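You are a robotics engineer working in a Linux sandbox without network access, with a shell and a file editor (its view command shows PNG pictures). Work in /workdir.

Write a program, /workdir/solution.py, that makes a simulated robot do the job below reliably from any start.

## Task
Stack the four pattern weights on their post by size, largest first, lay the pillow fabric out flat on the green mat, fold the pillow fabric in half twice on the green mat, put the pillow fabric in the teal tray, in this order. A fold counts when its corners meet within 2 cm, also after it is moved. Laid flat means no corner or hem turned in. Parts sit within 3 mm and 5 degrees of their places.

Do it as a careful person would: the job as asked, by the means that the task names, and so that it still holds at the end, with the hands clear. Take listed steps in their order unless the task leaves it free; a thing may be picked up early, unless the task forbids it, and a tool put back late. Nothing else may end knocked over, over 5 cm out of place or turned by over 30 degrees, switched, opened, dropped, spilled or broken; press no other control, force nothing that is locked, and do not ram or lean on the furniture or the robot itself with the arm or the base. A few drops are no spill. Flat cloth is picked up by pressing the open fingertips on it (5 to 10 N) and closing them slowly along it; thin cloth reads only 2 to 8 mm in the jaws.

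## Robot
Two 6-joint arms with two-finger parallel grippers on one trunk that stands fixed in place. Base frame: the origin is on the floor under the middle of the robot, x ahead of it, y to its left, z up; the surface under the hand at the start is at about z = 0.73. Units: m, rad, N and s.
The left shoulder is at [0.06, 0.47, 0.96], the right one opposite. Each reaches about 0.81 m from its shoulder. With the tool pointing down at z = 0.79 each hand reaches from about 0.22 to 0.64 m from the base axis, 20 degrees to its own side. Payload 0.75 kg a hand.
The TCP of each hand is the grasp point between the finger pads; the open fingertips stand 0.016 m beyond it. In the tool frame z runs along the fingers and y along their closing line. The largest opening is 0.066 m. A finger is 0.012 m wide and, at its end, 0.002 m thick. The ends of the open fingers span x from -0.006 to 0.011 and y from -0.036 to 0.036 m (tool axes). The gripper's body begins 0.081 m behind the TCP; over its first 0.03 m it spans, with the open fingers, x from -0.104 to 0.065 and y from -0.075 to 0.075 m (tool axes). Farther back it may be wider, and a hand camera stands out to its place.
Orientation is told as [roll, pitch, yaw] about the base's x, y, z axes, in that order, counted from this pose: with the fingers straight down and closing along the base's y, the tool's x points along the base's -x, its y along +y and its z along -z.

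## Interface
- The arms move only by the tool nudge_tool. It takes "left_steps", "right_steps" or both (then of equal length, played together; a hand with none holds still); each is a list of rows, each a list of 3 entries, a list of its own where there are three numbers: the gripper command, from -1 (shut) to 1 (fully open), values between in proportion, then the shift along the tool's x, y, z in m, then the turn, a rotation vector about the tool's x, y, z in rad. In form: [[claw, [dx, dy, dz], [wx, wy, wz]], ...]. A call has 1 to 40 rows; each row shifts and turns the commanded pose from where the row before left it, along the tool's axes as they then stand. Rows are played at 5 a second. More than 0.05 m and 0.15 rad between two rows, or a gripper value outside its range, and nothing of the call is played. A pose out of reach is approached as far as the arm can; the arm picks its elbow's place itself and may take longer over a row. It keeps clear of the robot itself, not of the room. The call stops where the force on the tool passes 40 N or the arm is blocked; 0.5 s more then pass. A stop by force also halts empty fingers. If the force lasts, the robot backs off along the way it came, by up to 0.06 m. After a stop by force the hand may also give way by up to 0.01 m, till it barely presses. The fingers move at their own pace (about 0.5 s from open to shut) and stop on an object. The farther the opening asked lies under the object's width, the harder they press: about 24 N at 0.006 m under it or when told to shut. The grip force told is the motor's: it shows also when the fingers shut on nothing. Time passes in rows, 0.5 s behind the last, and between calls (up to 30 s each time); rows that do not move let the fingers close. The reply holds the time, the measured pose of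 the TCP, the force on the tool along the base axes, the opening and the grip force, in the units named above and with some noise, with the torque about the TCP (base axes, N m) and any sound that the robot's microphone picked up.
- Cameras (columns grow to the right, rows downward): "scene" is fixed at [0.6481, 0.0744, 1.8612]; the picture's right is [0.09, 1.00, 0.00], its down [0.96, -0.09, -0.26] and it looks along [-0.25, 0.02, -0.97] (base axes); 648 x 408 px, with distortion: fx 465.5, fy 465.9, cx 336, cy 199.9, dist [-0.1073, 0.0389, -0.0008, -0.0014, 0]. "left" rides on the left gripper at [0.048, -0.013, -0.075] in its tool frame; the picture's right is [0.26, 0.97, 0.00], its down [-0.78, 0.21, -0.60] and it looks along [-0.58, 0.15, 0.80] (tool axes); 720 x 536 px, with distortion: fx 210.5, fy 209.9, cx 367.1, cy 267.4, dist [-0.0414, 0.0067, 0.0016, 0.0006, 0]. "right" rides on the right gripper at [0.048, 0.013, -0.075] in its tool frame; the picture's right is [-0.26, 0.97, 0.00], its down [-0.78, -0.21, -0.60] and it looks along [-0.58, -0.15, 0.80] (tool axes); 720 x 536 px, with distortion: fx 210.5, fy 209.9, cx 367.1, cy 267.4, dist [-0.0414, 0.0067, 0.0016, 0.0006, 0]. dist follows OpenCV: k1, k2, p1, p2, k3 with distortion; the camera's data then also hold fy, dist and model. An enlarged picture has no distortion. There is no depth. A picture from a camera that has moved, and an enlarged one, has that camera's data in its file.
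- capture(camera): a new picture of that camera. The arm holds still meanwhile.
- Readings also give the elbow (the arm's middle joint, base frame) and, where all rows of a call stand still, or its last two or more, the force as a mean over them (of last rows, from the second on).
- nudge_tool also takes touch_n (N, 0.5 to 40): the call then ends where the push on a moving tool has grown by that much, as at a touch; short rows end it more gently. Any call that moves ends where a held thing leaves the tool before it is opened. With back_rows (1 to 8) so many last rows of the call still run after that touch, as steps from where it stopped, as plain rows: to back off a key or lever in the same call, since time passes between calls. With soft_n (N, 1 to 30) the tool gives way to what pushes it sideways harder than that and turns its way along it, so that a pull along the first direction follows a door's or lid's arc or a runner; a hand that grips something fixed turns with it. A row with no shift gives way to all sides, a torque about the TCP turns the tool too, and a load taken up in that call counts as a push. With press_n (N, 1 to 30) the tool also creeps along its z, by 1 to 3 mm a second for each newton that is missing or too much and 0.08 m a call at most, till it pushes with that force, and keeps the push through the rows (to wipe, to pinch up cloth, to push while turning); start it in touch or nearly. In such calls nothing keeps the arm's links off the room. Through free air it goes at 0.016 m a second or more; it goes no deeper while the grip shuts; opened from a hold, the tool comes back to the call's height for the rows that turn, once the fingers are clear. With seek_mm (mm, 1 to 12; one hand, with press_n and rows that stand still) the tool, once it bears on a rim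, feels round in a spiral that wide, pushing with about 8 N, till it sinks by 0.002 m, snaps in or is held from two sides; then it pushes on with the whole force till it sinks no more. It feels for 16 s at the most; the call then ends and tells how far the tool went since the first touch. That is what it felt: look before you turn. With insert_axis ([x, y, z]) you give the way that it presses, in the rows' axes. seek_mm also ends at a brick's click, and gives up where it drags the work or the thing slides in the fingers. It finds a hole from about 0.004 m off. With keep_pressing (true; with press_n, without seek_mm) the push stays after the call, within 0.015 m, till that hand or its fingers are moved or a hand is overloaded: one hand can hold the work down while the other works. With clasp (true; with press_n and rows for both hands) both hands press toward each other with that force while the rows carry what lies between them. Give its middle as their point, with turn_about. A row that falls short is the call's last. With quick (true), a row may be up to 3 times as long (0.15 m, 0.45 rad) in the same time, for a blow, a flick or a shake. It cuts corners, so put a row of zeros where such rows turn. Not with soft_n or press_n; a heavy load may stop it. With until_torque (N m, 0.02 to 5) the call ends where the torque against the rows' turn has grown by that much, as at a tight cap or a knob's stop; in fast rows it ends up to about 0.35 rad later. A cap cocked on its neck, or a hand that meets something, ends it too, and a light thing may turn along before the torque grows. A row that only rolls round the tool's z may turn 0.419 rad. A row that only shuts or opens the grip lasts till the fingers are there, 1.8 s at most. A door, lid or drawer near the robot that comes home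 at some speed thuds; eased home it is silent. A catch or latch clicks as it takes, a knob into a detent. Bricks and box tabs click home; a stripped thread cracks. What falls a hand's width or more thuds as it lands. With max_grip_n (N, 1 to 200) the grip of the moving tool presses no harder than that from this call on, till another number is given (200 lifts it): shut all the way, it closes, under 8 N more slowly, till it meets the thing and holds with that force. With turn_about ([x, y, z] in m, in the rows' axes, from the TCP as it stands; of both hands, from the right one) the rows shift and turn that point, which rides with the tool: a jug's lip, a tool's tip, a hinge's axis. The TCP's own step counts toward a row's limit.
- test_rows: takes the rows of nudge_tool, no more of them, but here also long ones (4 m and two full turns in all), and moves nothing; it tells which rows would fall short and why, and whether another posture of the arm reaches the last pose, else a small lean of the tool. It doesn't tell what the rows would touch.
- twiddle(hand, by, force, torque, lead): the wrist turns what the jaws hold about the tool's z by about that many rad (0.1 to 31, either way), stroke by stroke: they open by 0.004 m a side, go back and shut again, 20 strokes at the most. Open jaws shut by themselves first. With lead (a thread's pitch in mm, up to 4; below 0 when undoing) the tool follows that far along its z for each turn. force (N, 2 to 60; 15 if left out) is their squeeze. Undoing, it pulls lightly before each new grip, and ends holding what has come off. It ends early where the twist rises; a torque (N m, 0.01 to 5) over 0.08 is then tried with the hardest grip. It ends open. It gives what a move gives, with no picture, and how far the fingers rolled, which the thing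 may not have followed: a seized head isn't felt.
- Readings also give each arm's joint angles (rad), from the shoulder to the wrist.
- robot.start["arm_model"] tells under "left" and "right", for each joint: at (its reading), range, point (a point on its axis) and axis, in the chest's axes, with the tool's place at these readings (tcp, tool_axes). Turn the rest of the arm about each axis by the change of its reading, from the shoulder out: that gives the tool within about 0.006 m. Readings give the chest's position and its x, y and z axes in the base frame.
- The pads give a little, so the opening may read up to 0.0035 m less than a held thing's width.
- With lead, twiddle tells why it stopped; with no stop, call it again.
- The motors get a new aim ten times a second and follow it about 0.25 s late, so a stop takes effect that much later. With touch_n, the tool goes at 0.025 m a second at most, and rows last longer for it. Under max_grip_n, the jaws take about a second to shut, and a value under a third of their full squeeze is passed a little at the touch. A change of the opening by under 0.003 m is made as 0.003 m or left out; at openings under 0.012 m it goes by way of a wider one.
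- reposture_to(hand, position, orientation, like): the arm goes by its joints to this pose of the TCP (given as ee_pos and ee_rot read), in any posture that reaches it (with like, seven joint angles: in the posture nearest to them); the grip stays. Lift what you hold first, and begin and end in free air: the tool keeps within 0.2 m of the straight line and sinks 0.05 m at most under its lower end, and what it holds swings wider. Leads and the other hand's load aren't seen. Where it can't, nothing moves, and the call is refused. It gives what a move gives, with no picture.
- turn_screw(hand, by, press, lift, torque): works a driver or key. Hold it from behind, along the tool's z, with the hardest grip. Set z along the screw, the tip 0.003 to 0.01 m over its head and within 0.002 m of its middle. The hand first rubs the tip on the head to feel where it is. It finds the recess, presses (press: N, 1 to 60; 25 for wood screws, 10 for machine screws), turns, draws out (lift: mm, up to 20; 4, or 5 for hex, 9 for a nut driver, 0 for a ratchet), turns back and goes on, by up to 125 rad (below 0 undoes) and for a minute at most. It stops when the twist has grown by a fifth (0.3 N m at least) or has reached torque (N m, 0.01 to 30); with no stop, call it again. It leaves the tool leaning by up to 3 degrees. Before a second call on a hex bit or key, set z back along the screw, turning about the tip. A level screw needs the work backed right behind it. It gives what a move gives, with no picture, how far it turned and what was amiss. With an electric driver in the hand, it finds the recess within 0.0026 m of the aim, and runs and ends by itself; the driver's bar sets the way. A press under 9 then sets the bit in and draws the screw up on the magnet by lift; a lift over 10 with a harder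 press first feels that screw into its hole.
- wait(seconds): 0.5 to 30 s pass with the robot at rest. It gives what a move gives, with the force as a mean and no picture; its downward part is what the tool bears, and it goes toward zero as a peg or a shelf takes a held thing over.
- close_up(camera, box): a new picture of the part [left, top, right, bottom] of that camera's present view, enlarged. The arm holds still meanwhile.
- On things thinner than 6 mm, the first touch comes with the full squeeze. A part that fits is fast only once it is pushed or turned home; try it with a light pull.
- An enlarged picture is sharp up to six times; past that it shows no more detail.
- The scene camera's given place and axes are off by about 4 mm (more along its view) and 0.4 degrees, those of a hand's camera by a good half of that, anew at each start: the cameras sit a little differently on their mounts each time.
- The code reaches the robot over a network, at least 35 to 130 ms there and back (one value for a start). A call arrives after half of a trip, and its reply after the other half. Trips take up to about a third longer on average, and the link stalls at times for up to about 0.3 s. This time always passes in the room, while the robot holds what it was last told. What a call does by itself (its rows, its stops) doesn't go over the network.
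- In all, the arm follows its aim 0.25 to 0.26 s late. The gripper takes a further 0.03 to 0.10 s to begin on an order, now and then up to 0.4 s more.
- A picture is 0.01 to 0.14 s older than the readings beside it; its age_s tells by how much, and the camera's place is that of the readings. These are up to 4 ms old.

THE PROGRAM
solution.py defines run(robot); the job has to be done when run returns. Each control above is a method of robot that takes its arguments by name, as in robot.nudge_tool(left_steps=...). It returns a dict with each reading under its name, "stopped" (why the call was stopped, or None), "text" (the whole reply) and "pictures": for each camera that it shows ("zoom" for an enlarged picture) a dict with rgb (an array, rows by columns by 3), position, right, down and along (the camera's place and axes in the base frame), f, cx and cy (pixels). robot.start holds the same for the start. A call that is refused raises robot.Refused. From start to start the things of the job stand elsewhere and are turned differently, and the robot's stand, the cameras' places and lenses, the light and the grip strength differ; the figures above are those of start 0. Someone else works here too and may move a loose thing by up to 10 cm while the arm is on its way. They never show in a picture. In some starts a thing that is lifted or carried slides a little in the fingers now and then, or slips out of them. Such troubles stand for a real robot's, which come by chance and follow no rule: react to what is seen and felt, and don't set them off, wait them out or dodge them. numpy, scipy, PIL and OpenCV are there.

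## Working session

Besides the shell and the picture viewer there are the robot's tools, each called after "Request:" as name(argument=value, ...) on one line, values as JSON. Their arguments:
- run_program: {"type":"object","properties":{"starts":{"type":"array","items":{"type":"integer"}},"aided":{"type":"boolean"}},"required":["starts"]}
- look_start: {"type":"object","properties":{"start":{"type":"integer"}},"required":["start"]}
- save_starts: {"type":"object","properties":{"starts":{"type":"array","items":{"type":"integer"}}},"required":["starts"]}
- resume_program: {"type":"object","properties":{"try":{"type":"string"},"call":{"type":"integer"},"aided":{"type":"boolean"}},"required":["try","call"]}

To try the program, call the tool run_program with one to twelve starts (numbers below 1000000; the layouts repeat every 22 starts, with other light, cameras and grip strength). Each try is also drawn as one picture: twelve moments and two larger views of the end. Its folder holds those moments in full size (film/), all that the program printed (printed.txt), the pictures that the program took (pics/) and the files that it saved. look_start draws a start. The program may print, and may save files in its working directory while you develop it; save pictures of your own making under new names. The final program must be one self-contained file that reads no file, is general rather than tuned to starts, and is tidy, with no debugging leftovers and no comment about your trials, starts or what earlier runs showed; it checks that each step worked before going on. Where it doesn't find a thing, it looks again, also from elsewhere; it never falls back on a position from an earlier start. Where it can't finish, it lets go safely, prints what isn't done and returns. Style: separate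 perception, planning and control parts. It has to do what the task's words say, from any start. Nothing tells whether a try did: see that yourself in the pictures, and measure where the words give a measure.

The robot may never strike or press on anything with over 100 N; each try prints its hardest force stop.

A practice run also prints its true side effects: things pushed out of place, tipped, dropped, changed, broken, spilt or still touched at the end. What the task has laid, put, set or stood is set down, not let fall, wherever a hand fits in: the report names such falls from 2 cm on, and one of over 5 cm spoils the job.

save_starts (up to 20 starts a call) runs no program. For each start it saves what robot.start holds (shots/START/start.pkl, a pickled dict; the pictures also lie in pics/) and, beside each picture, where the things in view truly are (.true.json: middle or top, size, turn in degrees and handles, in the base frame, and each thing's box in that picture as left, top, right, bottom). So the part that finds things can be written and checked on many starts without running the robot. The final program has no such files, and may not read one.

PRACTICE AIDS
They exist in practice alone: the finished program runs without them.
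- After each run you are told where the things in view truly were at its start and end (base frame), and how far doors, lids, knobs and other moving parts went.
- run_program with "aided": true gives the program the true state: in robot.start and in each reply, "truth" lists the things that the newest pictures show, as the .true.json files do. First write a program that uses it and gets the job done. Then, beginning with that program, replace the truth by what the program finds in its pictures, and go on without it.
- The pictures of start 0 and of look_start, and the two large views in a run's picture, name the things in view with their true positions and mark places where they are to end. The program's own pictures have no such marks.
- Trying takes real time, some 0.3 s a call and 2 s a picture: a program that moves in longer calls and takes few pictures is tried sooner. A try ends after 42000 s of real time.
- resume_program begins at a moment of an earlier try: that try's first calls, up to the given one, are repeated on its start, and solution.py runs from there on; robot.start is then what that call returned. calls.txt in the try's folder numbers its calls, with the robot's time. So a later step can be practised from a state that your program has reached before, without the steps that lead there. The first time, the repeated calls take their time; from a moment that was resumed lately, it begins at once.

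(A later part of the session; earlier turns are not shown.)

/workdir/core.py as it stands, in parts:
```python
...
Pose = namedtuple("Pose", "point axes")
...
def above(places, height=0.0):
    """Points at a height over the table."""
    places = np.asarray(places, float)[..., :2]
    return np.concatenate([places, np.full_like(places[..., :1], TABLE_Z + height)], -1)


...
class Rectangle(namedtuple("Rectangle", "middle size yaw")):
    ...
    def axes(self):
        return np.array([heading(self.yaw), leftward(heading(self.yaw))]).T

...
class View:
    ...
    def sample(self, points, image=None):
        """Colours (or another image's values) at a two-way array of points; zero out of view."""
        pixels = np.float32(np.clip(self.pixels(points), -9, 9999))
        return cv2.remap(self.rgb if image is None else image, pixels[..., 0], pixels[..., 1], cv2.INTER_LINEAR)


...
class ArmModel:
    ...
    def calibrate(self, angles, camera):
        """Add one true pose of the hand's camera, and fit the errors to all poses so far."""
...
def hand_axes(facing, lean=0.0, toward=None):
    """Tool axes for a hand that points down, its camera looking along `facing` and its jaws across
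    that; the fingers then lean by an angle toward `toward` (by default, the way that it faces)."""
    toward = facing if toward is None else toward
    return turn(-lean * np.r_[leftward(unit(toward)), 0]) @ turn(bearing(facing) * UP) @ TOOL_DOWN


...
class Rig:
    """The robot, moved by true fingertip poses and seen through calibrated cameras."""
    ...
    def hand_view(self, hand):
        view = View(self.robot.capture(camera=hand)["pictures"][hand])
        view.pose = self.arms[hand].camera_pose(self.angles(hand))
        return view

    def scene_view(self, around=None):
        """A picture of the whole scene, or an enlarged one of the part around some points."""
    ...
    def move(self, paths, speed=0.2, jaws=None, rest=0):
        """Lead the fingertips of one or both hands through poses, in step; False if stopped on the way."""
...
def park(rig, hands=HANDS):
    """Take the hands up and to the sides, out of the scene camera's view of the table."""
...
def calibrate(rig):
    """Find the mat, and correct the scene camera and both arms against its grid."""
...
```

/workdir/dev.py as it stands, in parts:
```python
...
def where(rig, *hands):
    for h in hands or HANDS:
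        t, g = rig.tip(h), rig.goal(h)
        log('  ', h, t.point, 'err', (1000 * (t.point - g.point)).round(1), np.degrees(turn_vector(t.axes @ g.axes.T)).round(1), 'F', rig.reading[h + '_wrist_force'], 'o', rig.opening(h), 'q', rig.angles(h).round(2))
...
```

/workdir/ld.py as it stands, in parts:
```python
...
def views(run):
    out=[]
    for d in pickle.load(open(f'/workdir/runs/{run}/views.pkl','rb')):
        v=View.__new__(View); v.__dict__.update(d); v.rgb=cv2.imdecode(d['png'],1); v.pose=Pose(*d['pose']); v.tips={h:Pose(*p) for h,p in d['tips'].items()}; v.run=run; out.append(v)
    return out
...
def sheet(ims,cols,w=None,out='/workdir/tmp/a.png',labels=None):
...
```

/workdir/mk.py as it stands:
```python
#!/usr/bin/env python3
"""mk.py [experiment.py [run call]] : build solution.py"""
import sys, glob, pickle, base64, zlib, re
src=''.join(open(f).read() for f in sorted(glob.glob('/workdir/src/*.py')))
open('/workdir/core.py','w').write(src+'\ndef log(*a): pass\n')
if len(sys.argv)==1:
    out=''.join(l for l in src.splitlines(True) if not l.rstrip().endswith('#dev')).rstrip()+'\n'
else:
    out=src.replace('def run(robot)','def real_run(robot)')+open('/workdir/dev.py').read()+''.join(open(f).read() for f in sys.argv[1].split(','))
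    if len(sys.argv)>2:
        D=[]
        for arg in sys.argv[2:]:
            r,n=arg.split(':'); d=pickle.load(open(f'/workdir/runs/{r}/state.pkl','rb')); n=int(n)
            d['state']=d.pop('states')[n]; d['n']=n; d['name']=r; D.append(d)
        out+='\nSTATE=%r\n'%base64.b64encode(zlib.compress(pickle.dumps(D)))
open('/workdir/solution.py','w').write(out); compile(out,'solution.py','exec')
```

```bash
cd /workdir; ls -d runs/009* runs/01*; cat runs/009*/log.txt runs/01[01]*/log.txt | cut -c1-150 | sed 's/  */ /g'
```

```text
runs/009_start5
runs/010_start0
runs/011_start1
[0 0s 162r] resumed 008_start5 55 [ 0. 0. 0. 0. -0.0001 0. -0.0001]
[56 0s 163r] fabric [[0.474, -0.222, 0.731], [0.549, 0.209, 0.733], [0.391, 0.224, 0.731], [0.315, -0.17, 0.73]] open 0.66 top 0.761 {}
[56 0s 163r] TRIAL [0.489 0.113] [0. 1.] 0.02 1 0.0 9 lean 0.0
[58 85s 177r] left [0.4911 0.1142 0.7317] err [2.1 1.2 3.7] [-0.2 -0.1 0.2] F [-7.8, 6.6, 12.7] o 0.0184 q [ 0.67 1.09 0.82 -0. 1.26 0.66]
[59 86s 180r] left [0.49 0.1151 0.7316] err [1. 2.1 1.1] [-0.1 0.1 0.2] F [-6.9, 4.1, 3.2] o 0.0184 q [ 0.67 1.09 0.83 -0. 1.26 0.66]
[60 87s 184r] left [0.492 0.1136 0.7317] err [3. 0.6 5.1] [-0.4 -0.4 0.2] F [-1.8, 1.7, 10.8] o 0.0184 q [ 0.67 1.09 0.82 -0. 1.25 0.66]
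[62 93s 200r] left [0.4934 0.1146 0.7317] err [4.4 1.6 5.1] [-0.4 -0.5 0.3] F [-5.0, 4.9, 12.1] o 0.0011 q [ 0.67 1.09 0.82 -0. 1.25 0.66]
[64 94s 206r] >> nudge_tool ['stopped in row 2 (left hand): the held thing left the tool; the commanded pose is now the measured one']
[64 94s 206r] RESULT 0.0
[66 94s 207r] TRIAL [0.489 0.113] [0. 1.] 0.02 8 0.0 9 lean 0.0
[68 96s 213r] left [0.4921 0.1109 0.7372] err [ 3.1 -2.1 9.2] [-0.5 -0.8 0.4] F [-2.2, 2.6, 2.2] o 0.0198 q [ 0.68 1.08 0.82 -0.01 1.26 0.67]
[69 97s 216r] left [0.491 0.1112 0.7319] err [ 2. -1.8 8.5] [-0.4 -0.6 0.4] F [-8.5, 7.5, 3.8] o 0.0198 q [ 0.68 1.09 0.82 -0.01 1.25 0.67]
[70 98s 219r] left [0.4931 0.1095 0.7318] err [ 4.1 -3.5 11.8] [-0.5 -0.9 0.2] F [-8.6, 6.9, 6.3] o 0.0198 q [ 0.68 1.09 0.81 -0.01 1.25 0.66]
[71 99s 223r] left [0.4958 0.1073 0.7318] err [ 6.8 -5.7 13.6] [-1. -1.4 0.2] F [-0.9, 0.9, 7.0] o 0.0198 q [ 0.68 1.1 0.8 -0.01 1.25 0.66]
[73 112s 273r] left [0.4972 0.1058 0.7319] err [ 8.2 -7.2 13.7] [-1.3 -1.8 0. ] F [1.0, -0.8, 5.2] o 0.0018 q [ 0.68 1.1 0.8 -0.01 1.24 0.66
[75 114s 279r] RESULT 0.0
[77 114s 281r] TRIAL [0.489 0.113] [0. 1.] 0.035 1 0.0 9 lean 0.0
[79 116s 287r] left [0.4913 0.1105 0.7365] err [ 2.3 -2.5 8.5] [-0.4 -0.7 0.2] F [-0.3, 0.2, 1.8] o 0.0353 q [ 0.68 1.08 0.82 -0.01 1.26 0.66
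[80 117s 289r] left [0.4914 0.1101 0.7319] err [ 2.4 -2.9 8.7] [-0.4 -0.8 0.2] F [-7.8, 6.0, 3.1] o 0.0353 q [ 0.68 1.09 0.82 -0.01 1.25 0.66
[81 118s 292r] left [0.4936 0.1086 0.7319] err [ 4.6 -4.4 12.6] [-0.7 -1.1 0.1] F [-8.5, 6.7, 5.9] o 0.0353 q [ 0.68 1.1 0.8 -0.01 1.25 0.66
[82 119s 294r] left [0.4952 0.1076 0.732 ] err [ 6.2 -5.4 14.8] [-0.8 -1.3 0.1] F [-8.7, 7.3, 6.9] o 0.0353 q [ 0.68 1.1 0.8 -0.01 1.25 0.66
[84 124s 311r] left [0.4971 0.1071 0.7319] err [ 8.1 -5.9 14.7] [-1.1 -1.6 0.2] F [-6.2, 5.2, 6.5] o 0.0 q [ 0.68 1.1 0.79 -0.01 1.25 0.66]
[86 126s 316r] RESULT 0.0
[88 126s 318r] TRIAL [0.489 0.113] [0. 1.] 0.035 8 0.0 9 lean 0.0
[90 128s 324r] left [0.4913 0.1113 0.7347] err [ 2.3 -1.7 6.7] [-0. -0.1 0.4] F [-7.6, 7.2, 1.6] o 0.0353 q [ 0.68 1.1 0.8 -0. 1.28 0.67
[91 129s 326r] left [0.4947 0.1085 0.7328] err [ 5.7 -4.5 9.7] [-0.8 -1.1 0. ] F [-0.4, 2.4, 2.2] o 0.0353 q [ 0.68 1.1 0.8 -0. 1.26 0.66
[92 130s 330r] left [0.496 0.1073 0.7318] err [ 7. -5.7 13.3] [-0.8 -1.4 0.2] F [-4.1, 2.7, 5.4] o 0.0346 q [ 0.68 1.1 0.79 -0.01 1.25 0.66
[93 131s 333r] left [0.4965 0.1067 0.7318] err [ 7.6 -6.3 15.7] [-1. -1.6 0.1] F [-5.8, 4.7, 8.6] o 0.0346 q [ 0.68 1.1 0.79 -0.01 1.25 0.66
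[95 138s 362r] left [0.4982 0.1072 0.7318] err [ 9.2 -5.8 15.7] [-1.1 -1.6 0.3] F [-4.8, 4.7, 8.4] o 0.0014 q [ 0.68 1.11 0.78 -0.01 1.25 0.66
[97 139s 367r] RESULT 0.0007
[102 143s 375r] TRIAL [0.489 0.113] [0. 1.] 0.055 8 0.0 9 lean 0.0
[104 145s 380r] left [0.4888 0.112 0.7326] err [-0.2 -1. 4.6] [ 0. -0.1 0.1] F [-8.4, 6.4, 1.4] o 0.0551 q [ 0.68 1.09 0.82 -0.01 1.26 0.6
[105 146s 382r] left [0.4914 0.1096 0.732 ] err [ 2.5 -3.4 9. ] [-0.5 -0.8 0.2] F [-7.9, 6.8, 4.9] o 0.0554 q [ 0.68 1.09 0.82 -0.01 1.25 0.6
[106 146s 385r] left [0.4938 0.1078 0.732 ] err [ 4.8 -5.2 11.8] [-0.7 -1.2 0.2] F [-9.0, 6.6, 5.1] o 0.0554 q [ 0.68 1.1 0.8 -0.01 1.25 0.6
[107 147s 388r] left [0.4946 0.1073 0.7321] err [ 5.6 -5.7 14.5] [-0.8 -1.3 0.2] F [-8.1, 6.2, 9.1] o 0.0554 q [ 0.68 1.1 0.8 -0.01 1.25 0.6
[109 150s 397r] left [0.4966 0.1061 0.7324] err [ 7.6 -6.8 14.8] [-1.3 -1.7 0.2] F [-1.9, 2.3, 7.4] o 0.0022 q [ 0.68 1.1 0.8 -0.01 1.24 0.6
[111 151s 402r] RESULT 0.0022
[118 157s 419r] fabric [[0.47, -0.234, 0.731], [0.579, 0.153, 0.733], [0.422, 0.209, 0.731], [0.316, -0.17, 0.73]] open 0.64 top 0.76 {}
[118 157s 419r] end
[0 0s 164r] resumed 008_start0 55 [ 0. -0.0001 0.0003 0.0001 -0.0002 0. 0. ]
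[56 0s 164r] fabric [[0.308, -0.141, 0.748], [0.548, 0.212, 0.732], [0.418, 0.272, 0.731], [0.557, 0.026, 0.732]] open 0.55 top 0.762 {}
[56 0s 164r] TRIAL [0.5168 0.2041] [ 0.33 -0.94] 0.035 8 0.0 9 lean 0.0
[58 82s 179r] left [0.5169 0.2059 0.7309] err [0.1 1.8 2.9] [-0. 0.1 0.5] F [-5.3, 2.8, 12.3] o 0.033 q [ 0.52 0.92 1.17 -0.01 1.07 0.91]
[59 84s 185r] left [0.5163 0.2061 0.7311] err [-0.5 2. 0.9] [-0. 0.3 0.6] F [-0.4, -0.2, 3.3] o 0.0356 q [ 0.52 0.92 1.17 -0.01 1.07 0.91
[60 84s 188r] left [0.5186 0.2048 0.7312] err [1.8 0.7 4.8] [-0.3 -0.4 0.6] F [-7.0, 3.8, 13.6] o 0.033 q [ 0.52 0.92 1.17 -0.01 1.06 0.91]
[61 86s 193r] left [0.5173 0.2049 0.7312] err [0.5 0.8 1.7] [-0.1 -0.1 0.6] F [2.8, -1.6, 2.1] o 0.0356 q [ 0.52 0.92 1.17 -0.01 1.07 0.91]
[63 90s 207r] left [0.5174 0.2048 0.7313] err [0.6 0.7 1.8] [-0.1 -0.1 0.6] F [-4.4, 1.9, 1.4] o 0.0 q [ 0.52 0.92 1.16 -0.01 1.07 0.91]
[65 90s 211r] RESULT 0.0
[67 90s 214r] TRIAL [0.5074 0.2008] [ 0.33 -0.94] 0.05 8 0.0 9 lean 0.0
[69 93s 221r] left [0.5081 0.1983 0.7311] err [ 0.7 -2.5 3.1] [-0.1 -0. 0.2] F [-3.7, 2.0, 11.5] o 0.0501 q [ 0.54 0.9 1.2 -0.01 1.05 0.92
[70 94s 225r] left [0.5082 0.1982 0.7311] err [ 0.8 -2.6 1.4] [-0.1 -0.1 0.2] F [0.2, 1.0, 6.7] o 0.0501 q [ 0.54 0.9 1.2 -0.01 1.05 0.92]
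[72 98s 242r] left [0.506 0.1964 0.7312] err [-1.4 -4.4 1.5] [-0.2 0.1 -0.2] F [3.4, -2.2, 6.4] o 0.002 q [ 0.55 0.9 1.2 -0.01 1.05 0.92]
[74 99s 247r] RESULT 0.002
[81 110s 281r] fabric [[0.307, -0.142, 0.746], [0.556, 0.175, 0.746], [0.433, 0.256, 0.731], [0.556, 0.022, 0.732]] open 0.53 top 0.76 {}
[81 110s 281r] end
[0 0s 162r] resumed 008_start1 55 [ 0. -0.0001 -0.0001 0. 0.0001 0. -0.0003]
[56 0s 163r] fabric [[0.306, -0.235, 0.747], [0.535, 0.125, 0.732], [0.387, 0.176, 0.731], [0.518, -0.099, 0.732]] open 0.5 top 0.766 {}
[56 0s 163r] TRIAL [0.5287 0.12 ] [-0.94 -0.33] 0.04 8 0.0 9 lean 0.0
[58 80s 182r] left [0.5284 0.1212 0.7312] err [-0.3 1.2 3.2] [ 0. 0.2 -0. ] F [-8.3, 6.2, 12.0] o 0.0394 q [ 0.65 1.11 0.78 0. 1.24 -0.59
[59 81s 187r] left [0.5293 0.1204 0.7313] err [0.6 0.4 1.3] [-0.3 -0. -0.1] F [6.0, -4.7, 7.9] o 0.0394 q [ 0.65 1.11 0.78 0. 1.23 -0.6 ]
[61 90s 234r] left [0.5282 0.1193 0.7312] err [-0.5 -0.8 1.2] [-0.3 0.1 -0.3] F [-0.4, -0.4, 4.8] o 0.002 q [ 0.65 1.11 0.78 0. 1.24 -0.6 ]
[63 91s 241r] RESULT 0.002
[68 94s 262r] TRIAL [0.5165 0.1157] [-0.94 -0.33] 0.035 8 0.0 9 lean 0.0
[70 97s 278r] left [0.514 0.1129 0.7313] err [-2.5 -2.9 3.3] [0.1 0.1 0. ] F [-6.1, 4.2, 9.9] o 0.034 q [ 0.68 1.07 0.85 -0. 1.2 -0.57]
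[72 106s 325r] left [0.5161 0.1108 0.7312] err [-0.4 -4.9 3.2] [-0.4 -0.2 -0. ] F [2.1, -1.5, 9.9] o 0.0024 q [ 0.68 1.08 0.84 0. 1.2 -0.57
[74 107s 332r] RESULT 0.0024
[79 110s 350r] TRIAL [0.5118 0.1141] [-0.94 -0.33] 0.055 8 0.0 9 lean 0.0
[81 113s 359r] left [0.512 0.1134 0.7313] err [ 0.2 -0.7 3.3] [-0.2 0. 0.3] F [-6.8, 5.5, 11.5] o 0.0554 q [ 0.68 1.06 0.88 0. 1.18 -0.5
[82 114s 364r] left [0.5123 0.113 0.7315] err [ 0.5 -1.1 1.8] [-0.3 -0. 0.1] F [2.8, -2.7, 5.6] o 0.0544 q [ 0.68 1.06 0.88 0. 1.18 -0.56
[83 115s 367r] left [0.5126 0.1122 0.7313] err [ 0.8 -1.9 3.9] [-0.4 -0.1 0.1] F [-3.9, 3.5, 10.4] o 0.0544 q [ 0.68 1.06 0.87 0. 1.18 -0.5
[85 119s 383r] left [0.5111 0.1089 0.7314] err [-0.6 -5.2 4. ] [-0.5 -0.3 0. ] F [-6.6, 5.5, 11.0] o 0.002 q [ 0.69 1.06 0.87 0. 1.18 -0.56
[87 120s 388r] RESULT 0.002
[94 126s 415r] fabric [[0.305, -0.235, 0.745], [0.562, 0.099, 0.734], [0.428, 0.182, 0.731], [0.518, -0.109, 0.732]] open 0.52 top 0.767 {}
[94 126s 415r] end
```

```bash
cd /workdir; cat > tmp/v.py <<'E'
import sys; sys.path.insert(0,'/workdir')
from ld import *
ims=[];labs=[]
for r,lo in (('009_start5',88),('010_start0',67),('011_start1',0)):
    for v in views(r):
        if v.kind=='hand_view' and v.n>lo: ims.append(v.rgb[30:380,150:600]); labs.append(f'{r} {v.n}')
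sheet(ims,4,400,labels=labs)
E
python3 tmp/v.py
```

```text
(no output)
```

View /workdir/tmp/a.png

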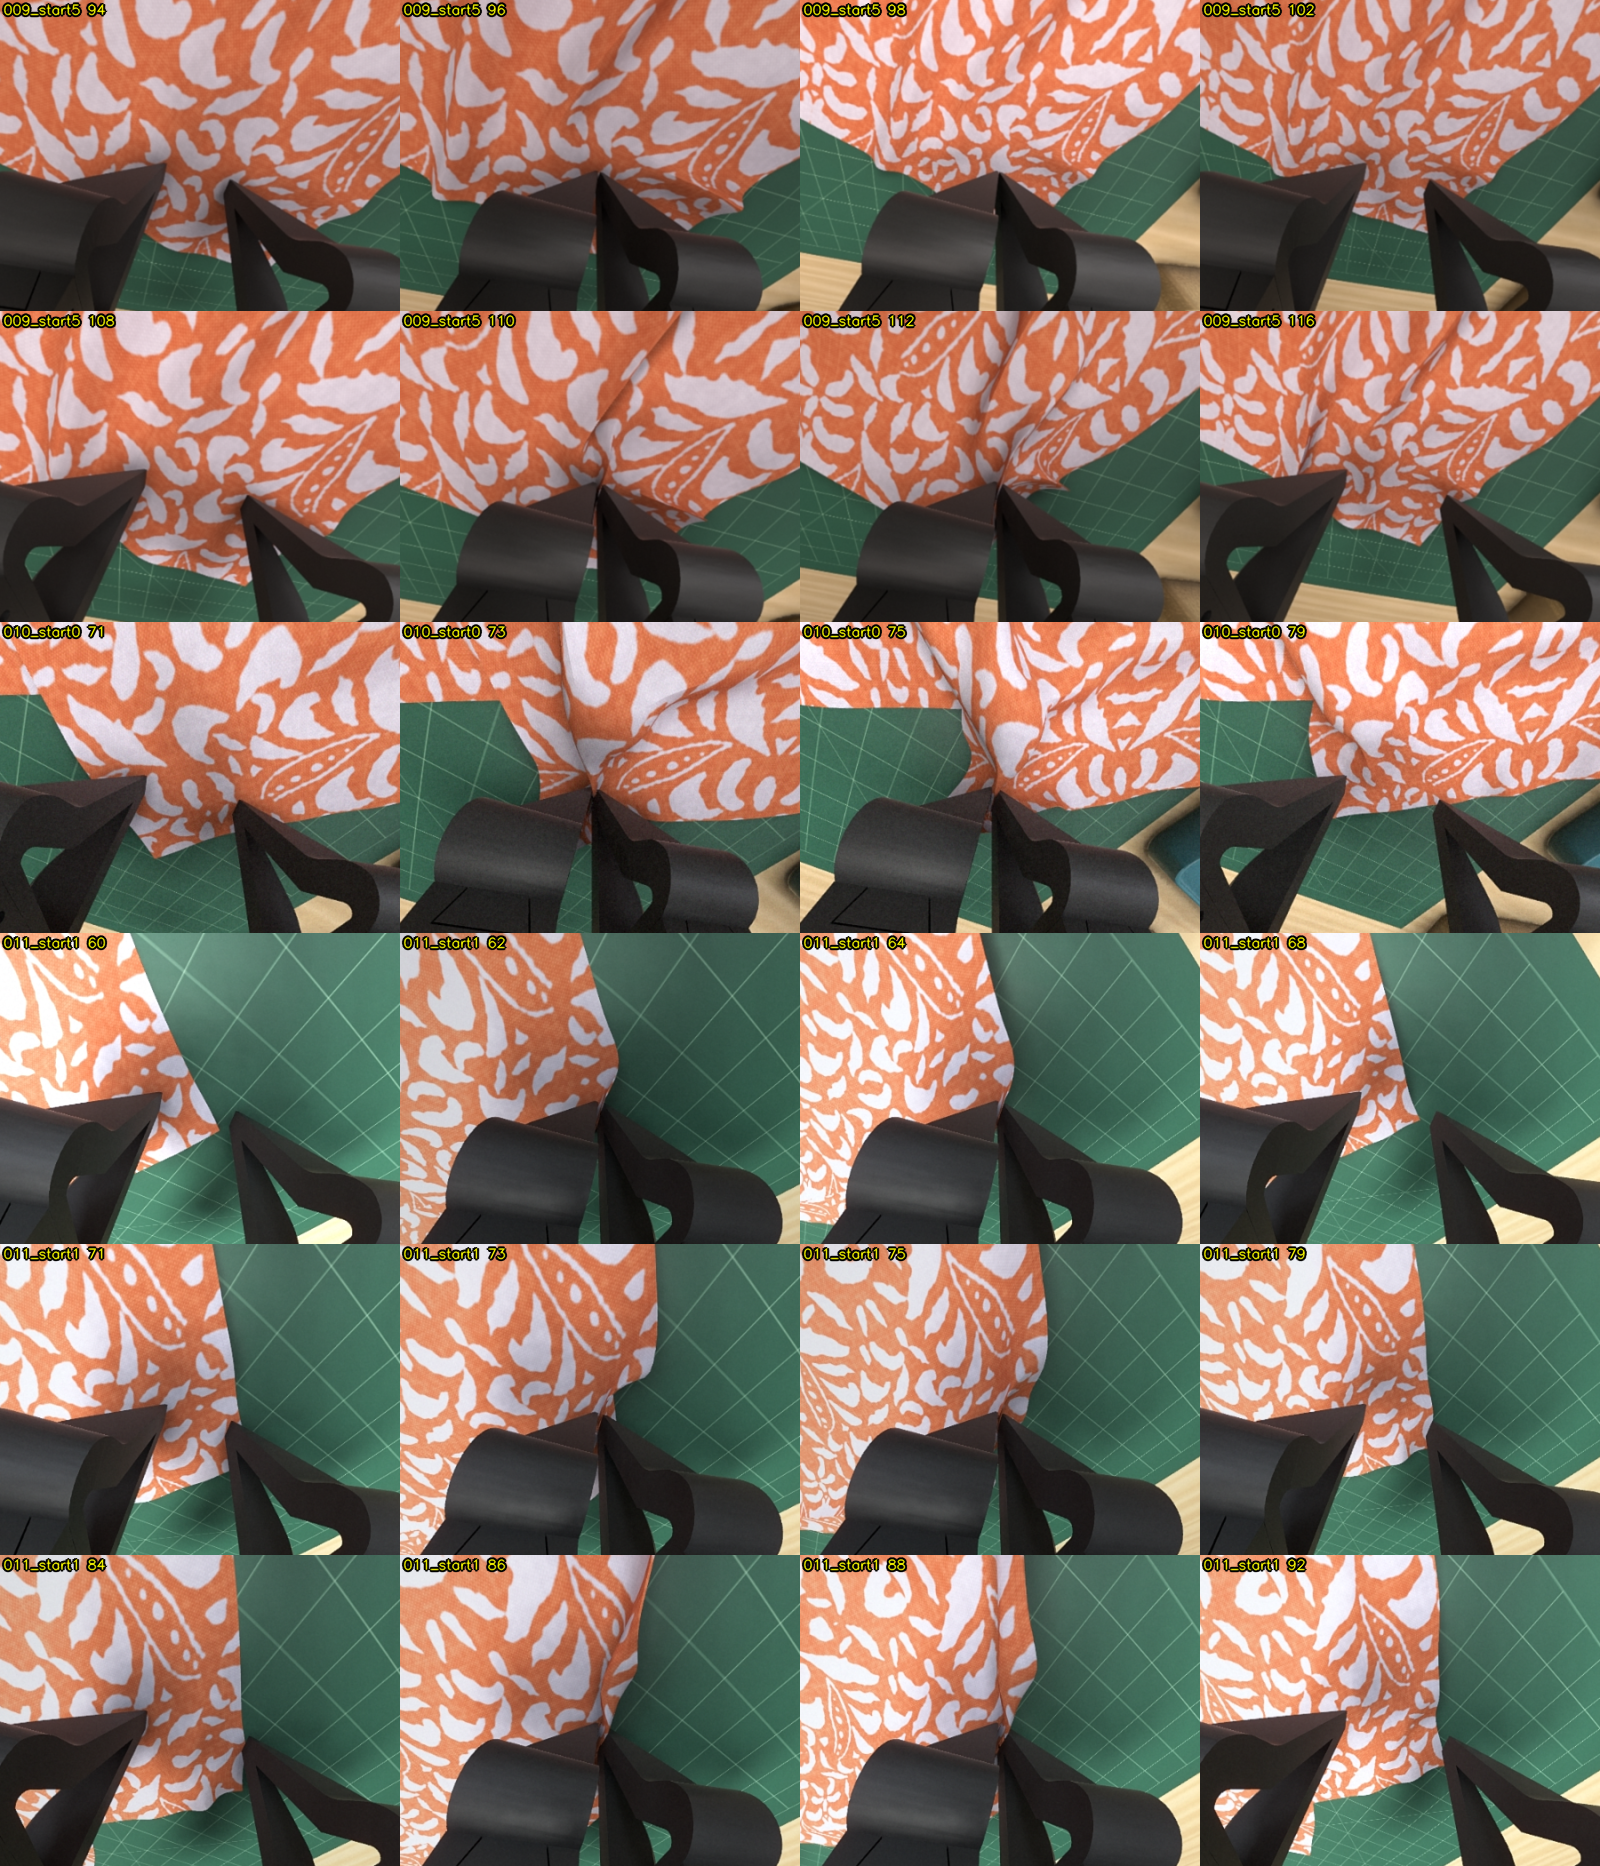

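```bash
cd /workdir; cat > e7.py <<'E'
def main(robot):
    rig=Rig(robot); mat=calibrate(rig); X,Y=np.eye(2)
    rig.move({'left':Pose(above((0.33,0.10),0.15),hand_axes(X)),'right':Pose(above((0.33,-0.10),0.16),hand_axes(Y,0.6))},rest=2,jaws={'left':0.04})
    rig.hand_view('right')
    rig.move({'left':Pose(above((0.33,0.10),0.15),hand_axes(-Y))},rest=2); rig.hand_view('right')
    park(rig,['right'])
    for f in (X,-Y):
        rig.move({'left':Pose(above((0.55,0.10),0.25),hand_axes(f,1.57,X))},rest=2); where(rig,'left')
        rig.scene_view(np.array([[0.27,-0.03,0.98],[0.58,0.23,0.98]]))
E
./mk.py e7.py
```

```text
(no output)
```

Request:
run_program(starts=[12], aided=true)

```text
start 12: the program ran to its end; ended at 47 s after 44 calls; force stops 0; side effects: none; picture: runs/012_start12/film.png
truly, at the start (base frame, m): weight post middle [0.611, -0.281, 0.772], turned -6.0 degrees; large pattern weight middle [0.476, -0.364, 0.744], turned -85.0 degrees; medium pattern weight middle [0.377, -0.305, 0.744], turned -85.0 degrees; small pattern weight middle [0.385, -0.383, 0.744], turned -85.0 degrees; tiny pattern weight middle [0.455, -0.307, 0.744], turned 6.0 degrees; pillow fabric middle [0.657, 0.45, 0.753], its own corners [[0.732, 0.547, 0.745], [0.56, 0.533, 0.739], [0.566, 0.359, 0.739], [0.767, 0.377, 0.747]], 27% lying open; green mat top [0.525, 0.025, 0.73], turned 90.0 degrees; fabric tray top [0.406, 0.435, 0.734], turned -88.0 degrees; pattern weight tray middle [0.427, -0.339, 0.736], turned -85.0 degrees; teal tray middle [0.406, 0.435, 0.75], turned -88.0 degrees
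truly, at the end (base frame, m): weight post middle [0.611, -0.281, 0.772], turned -6.0 degrees; large pattern weight middle [0.476, -0.364, 0.744], turned -85.0 degrees; medium pattern weight middle [0.377, -0.305, 0.744], turned -85.0 degrees; small pattern weight middle [0.385, -0.383, 0.744], turned -85.0 degrees; tiny pattern weight middle [0.455, -0.307, 0.744], turned 6.0 degrees; pillow fabric middle [0.657, 0.45, 0.753], its own corners [[0.732, 0.547, 0.745], [0.56, 0.533, 0.739], [0.566, 0.359, 0.739], [0.767, 0.377, 0.747]], 27% lying open; green mat top [0.525, 0.025, 0.73], turned 90.0 degrees; fabric tray top [0.406, 0.435, 0.734], turned -88.0 degrees; pattern weight tray middle [0.427, -0.339, 0.736], turned -85.0 degrees; teal tray middle [0.406, 0.435, 0.75], turned -88.0 degrees; remnant basket middle [0.658, 0.447, 0.76], turned -87.0 degrees
```

```bash
cd /workdir; cat > tmp/v.py <<'E'
import sys; sys.path.insert(0,'/workdir')
from ld import *
ims=[]
for v,ax in zip(views('012_start12')[-4:],(0,1,1,0)):
    T=v.tips['left']; z,u=np.mgrid[-0.26:0.02:0.0004,-0.14:0.14:0.0004]
    P=T.point+z[...,None]*T.axes[:,2]+u[...,None]*T.axes[:,ax]
    im=np.uint8(255*(v.sample(P)/255)**0.6)
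    for k in range(0,700,50):
        cv2.line(im,(k,0),(k,700),(255,0,0) if k==350 else (0,120,255),1); cv2.line(im,(0,k),(700,k),(255,0,0) if k==650 else (0,120,255),1)
    ims.append(im)
sheet(ims,2,labels=['x hand','y hand','y scene','x scene'])
E
python3 tmp/v.py
```

```text
(no output)
```

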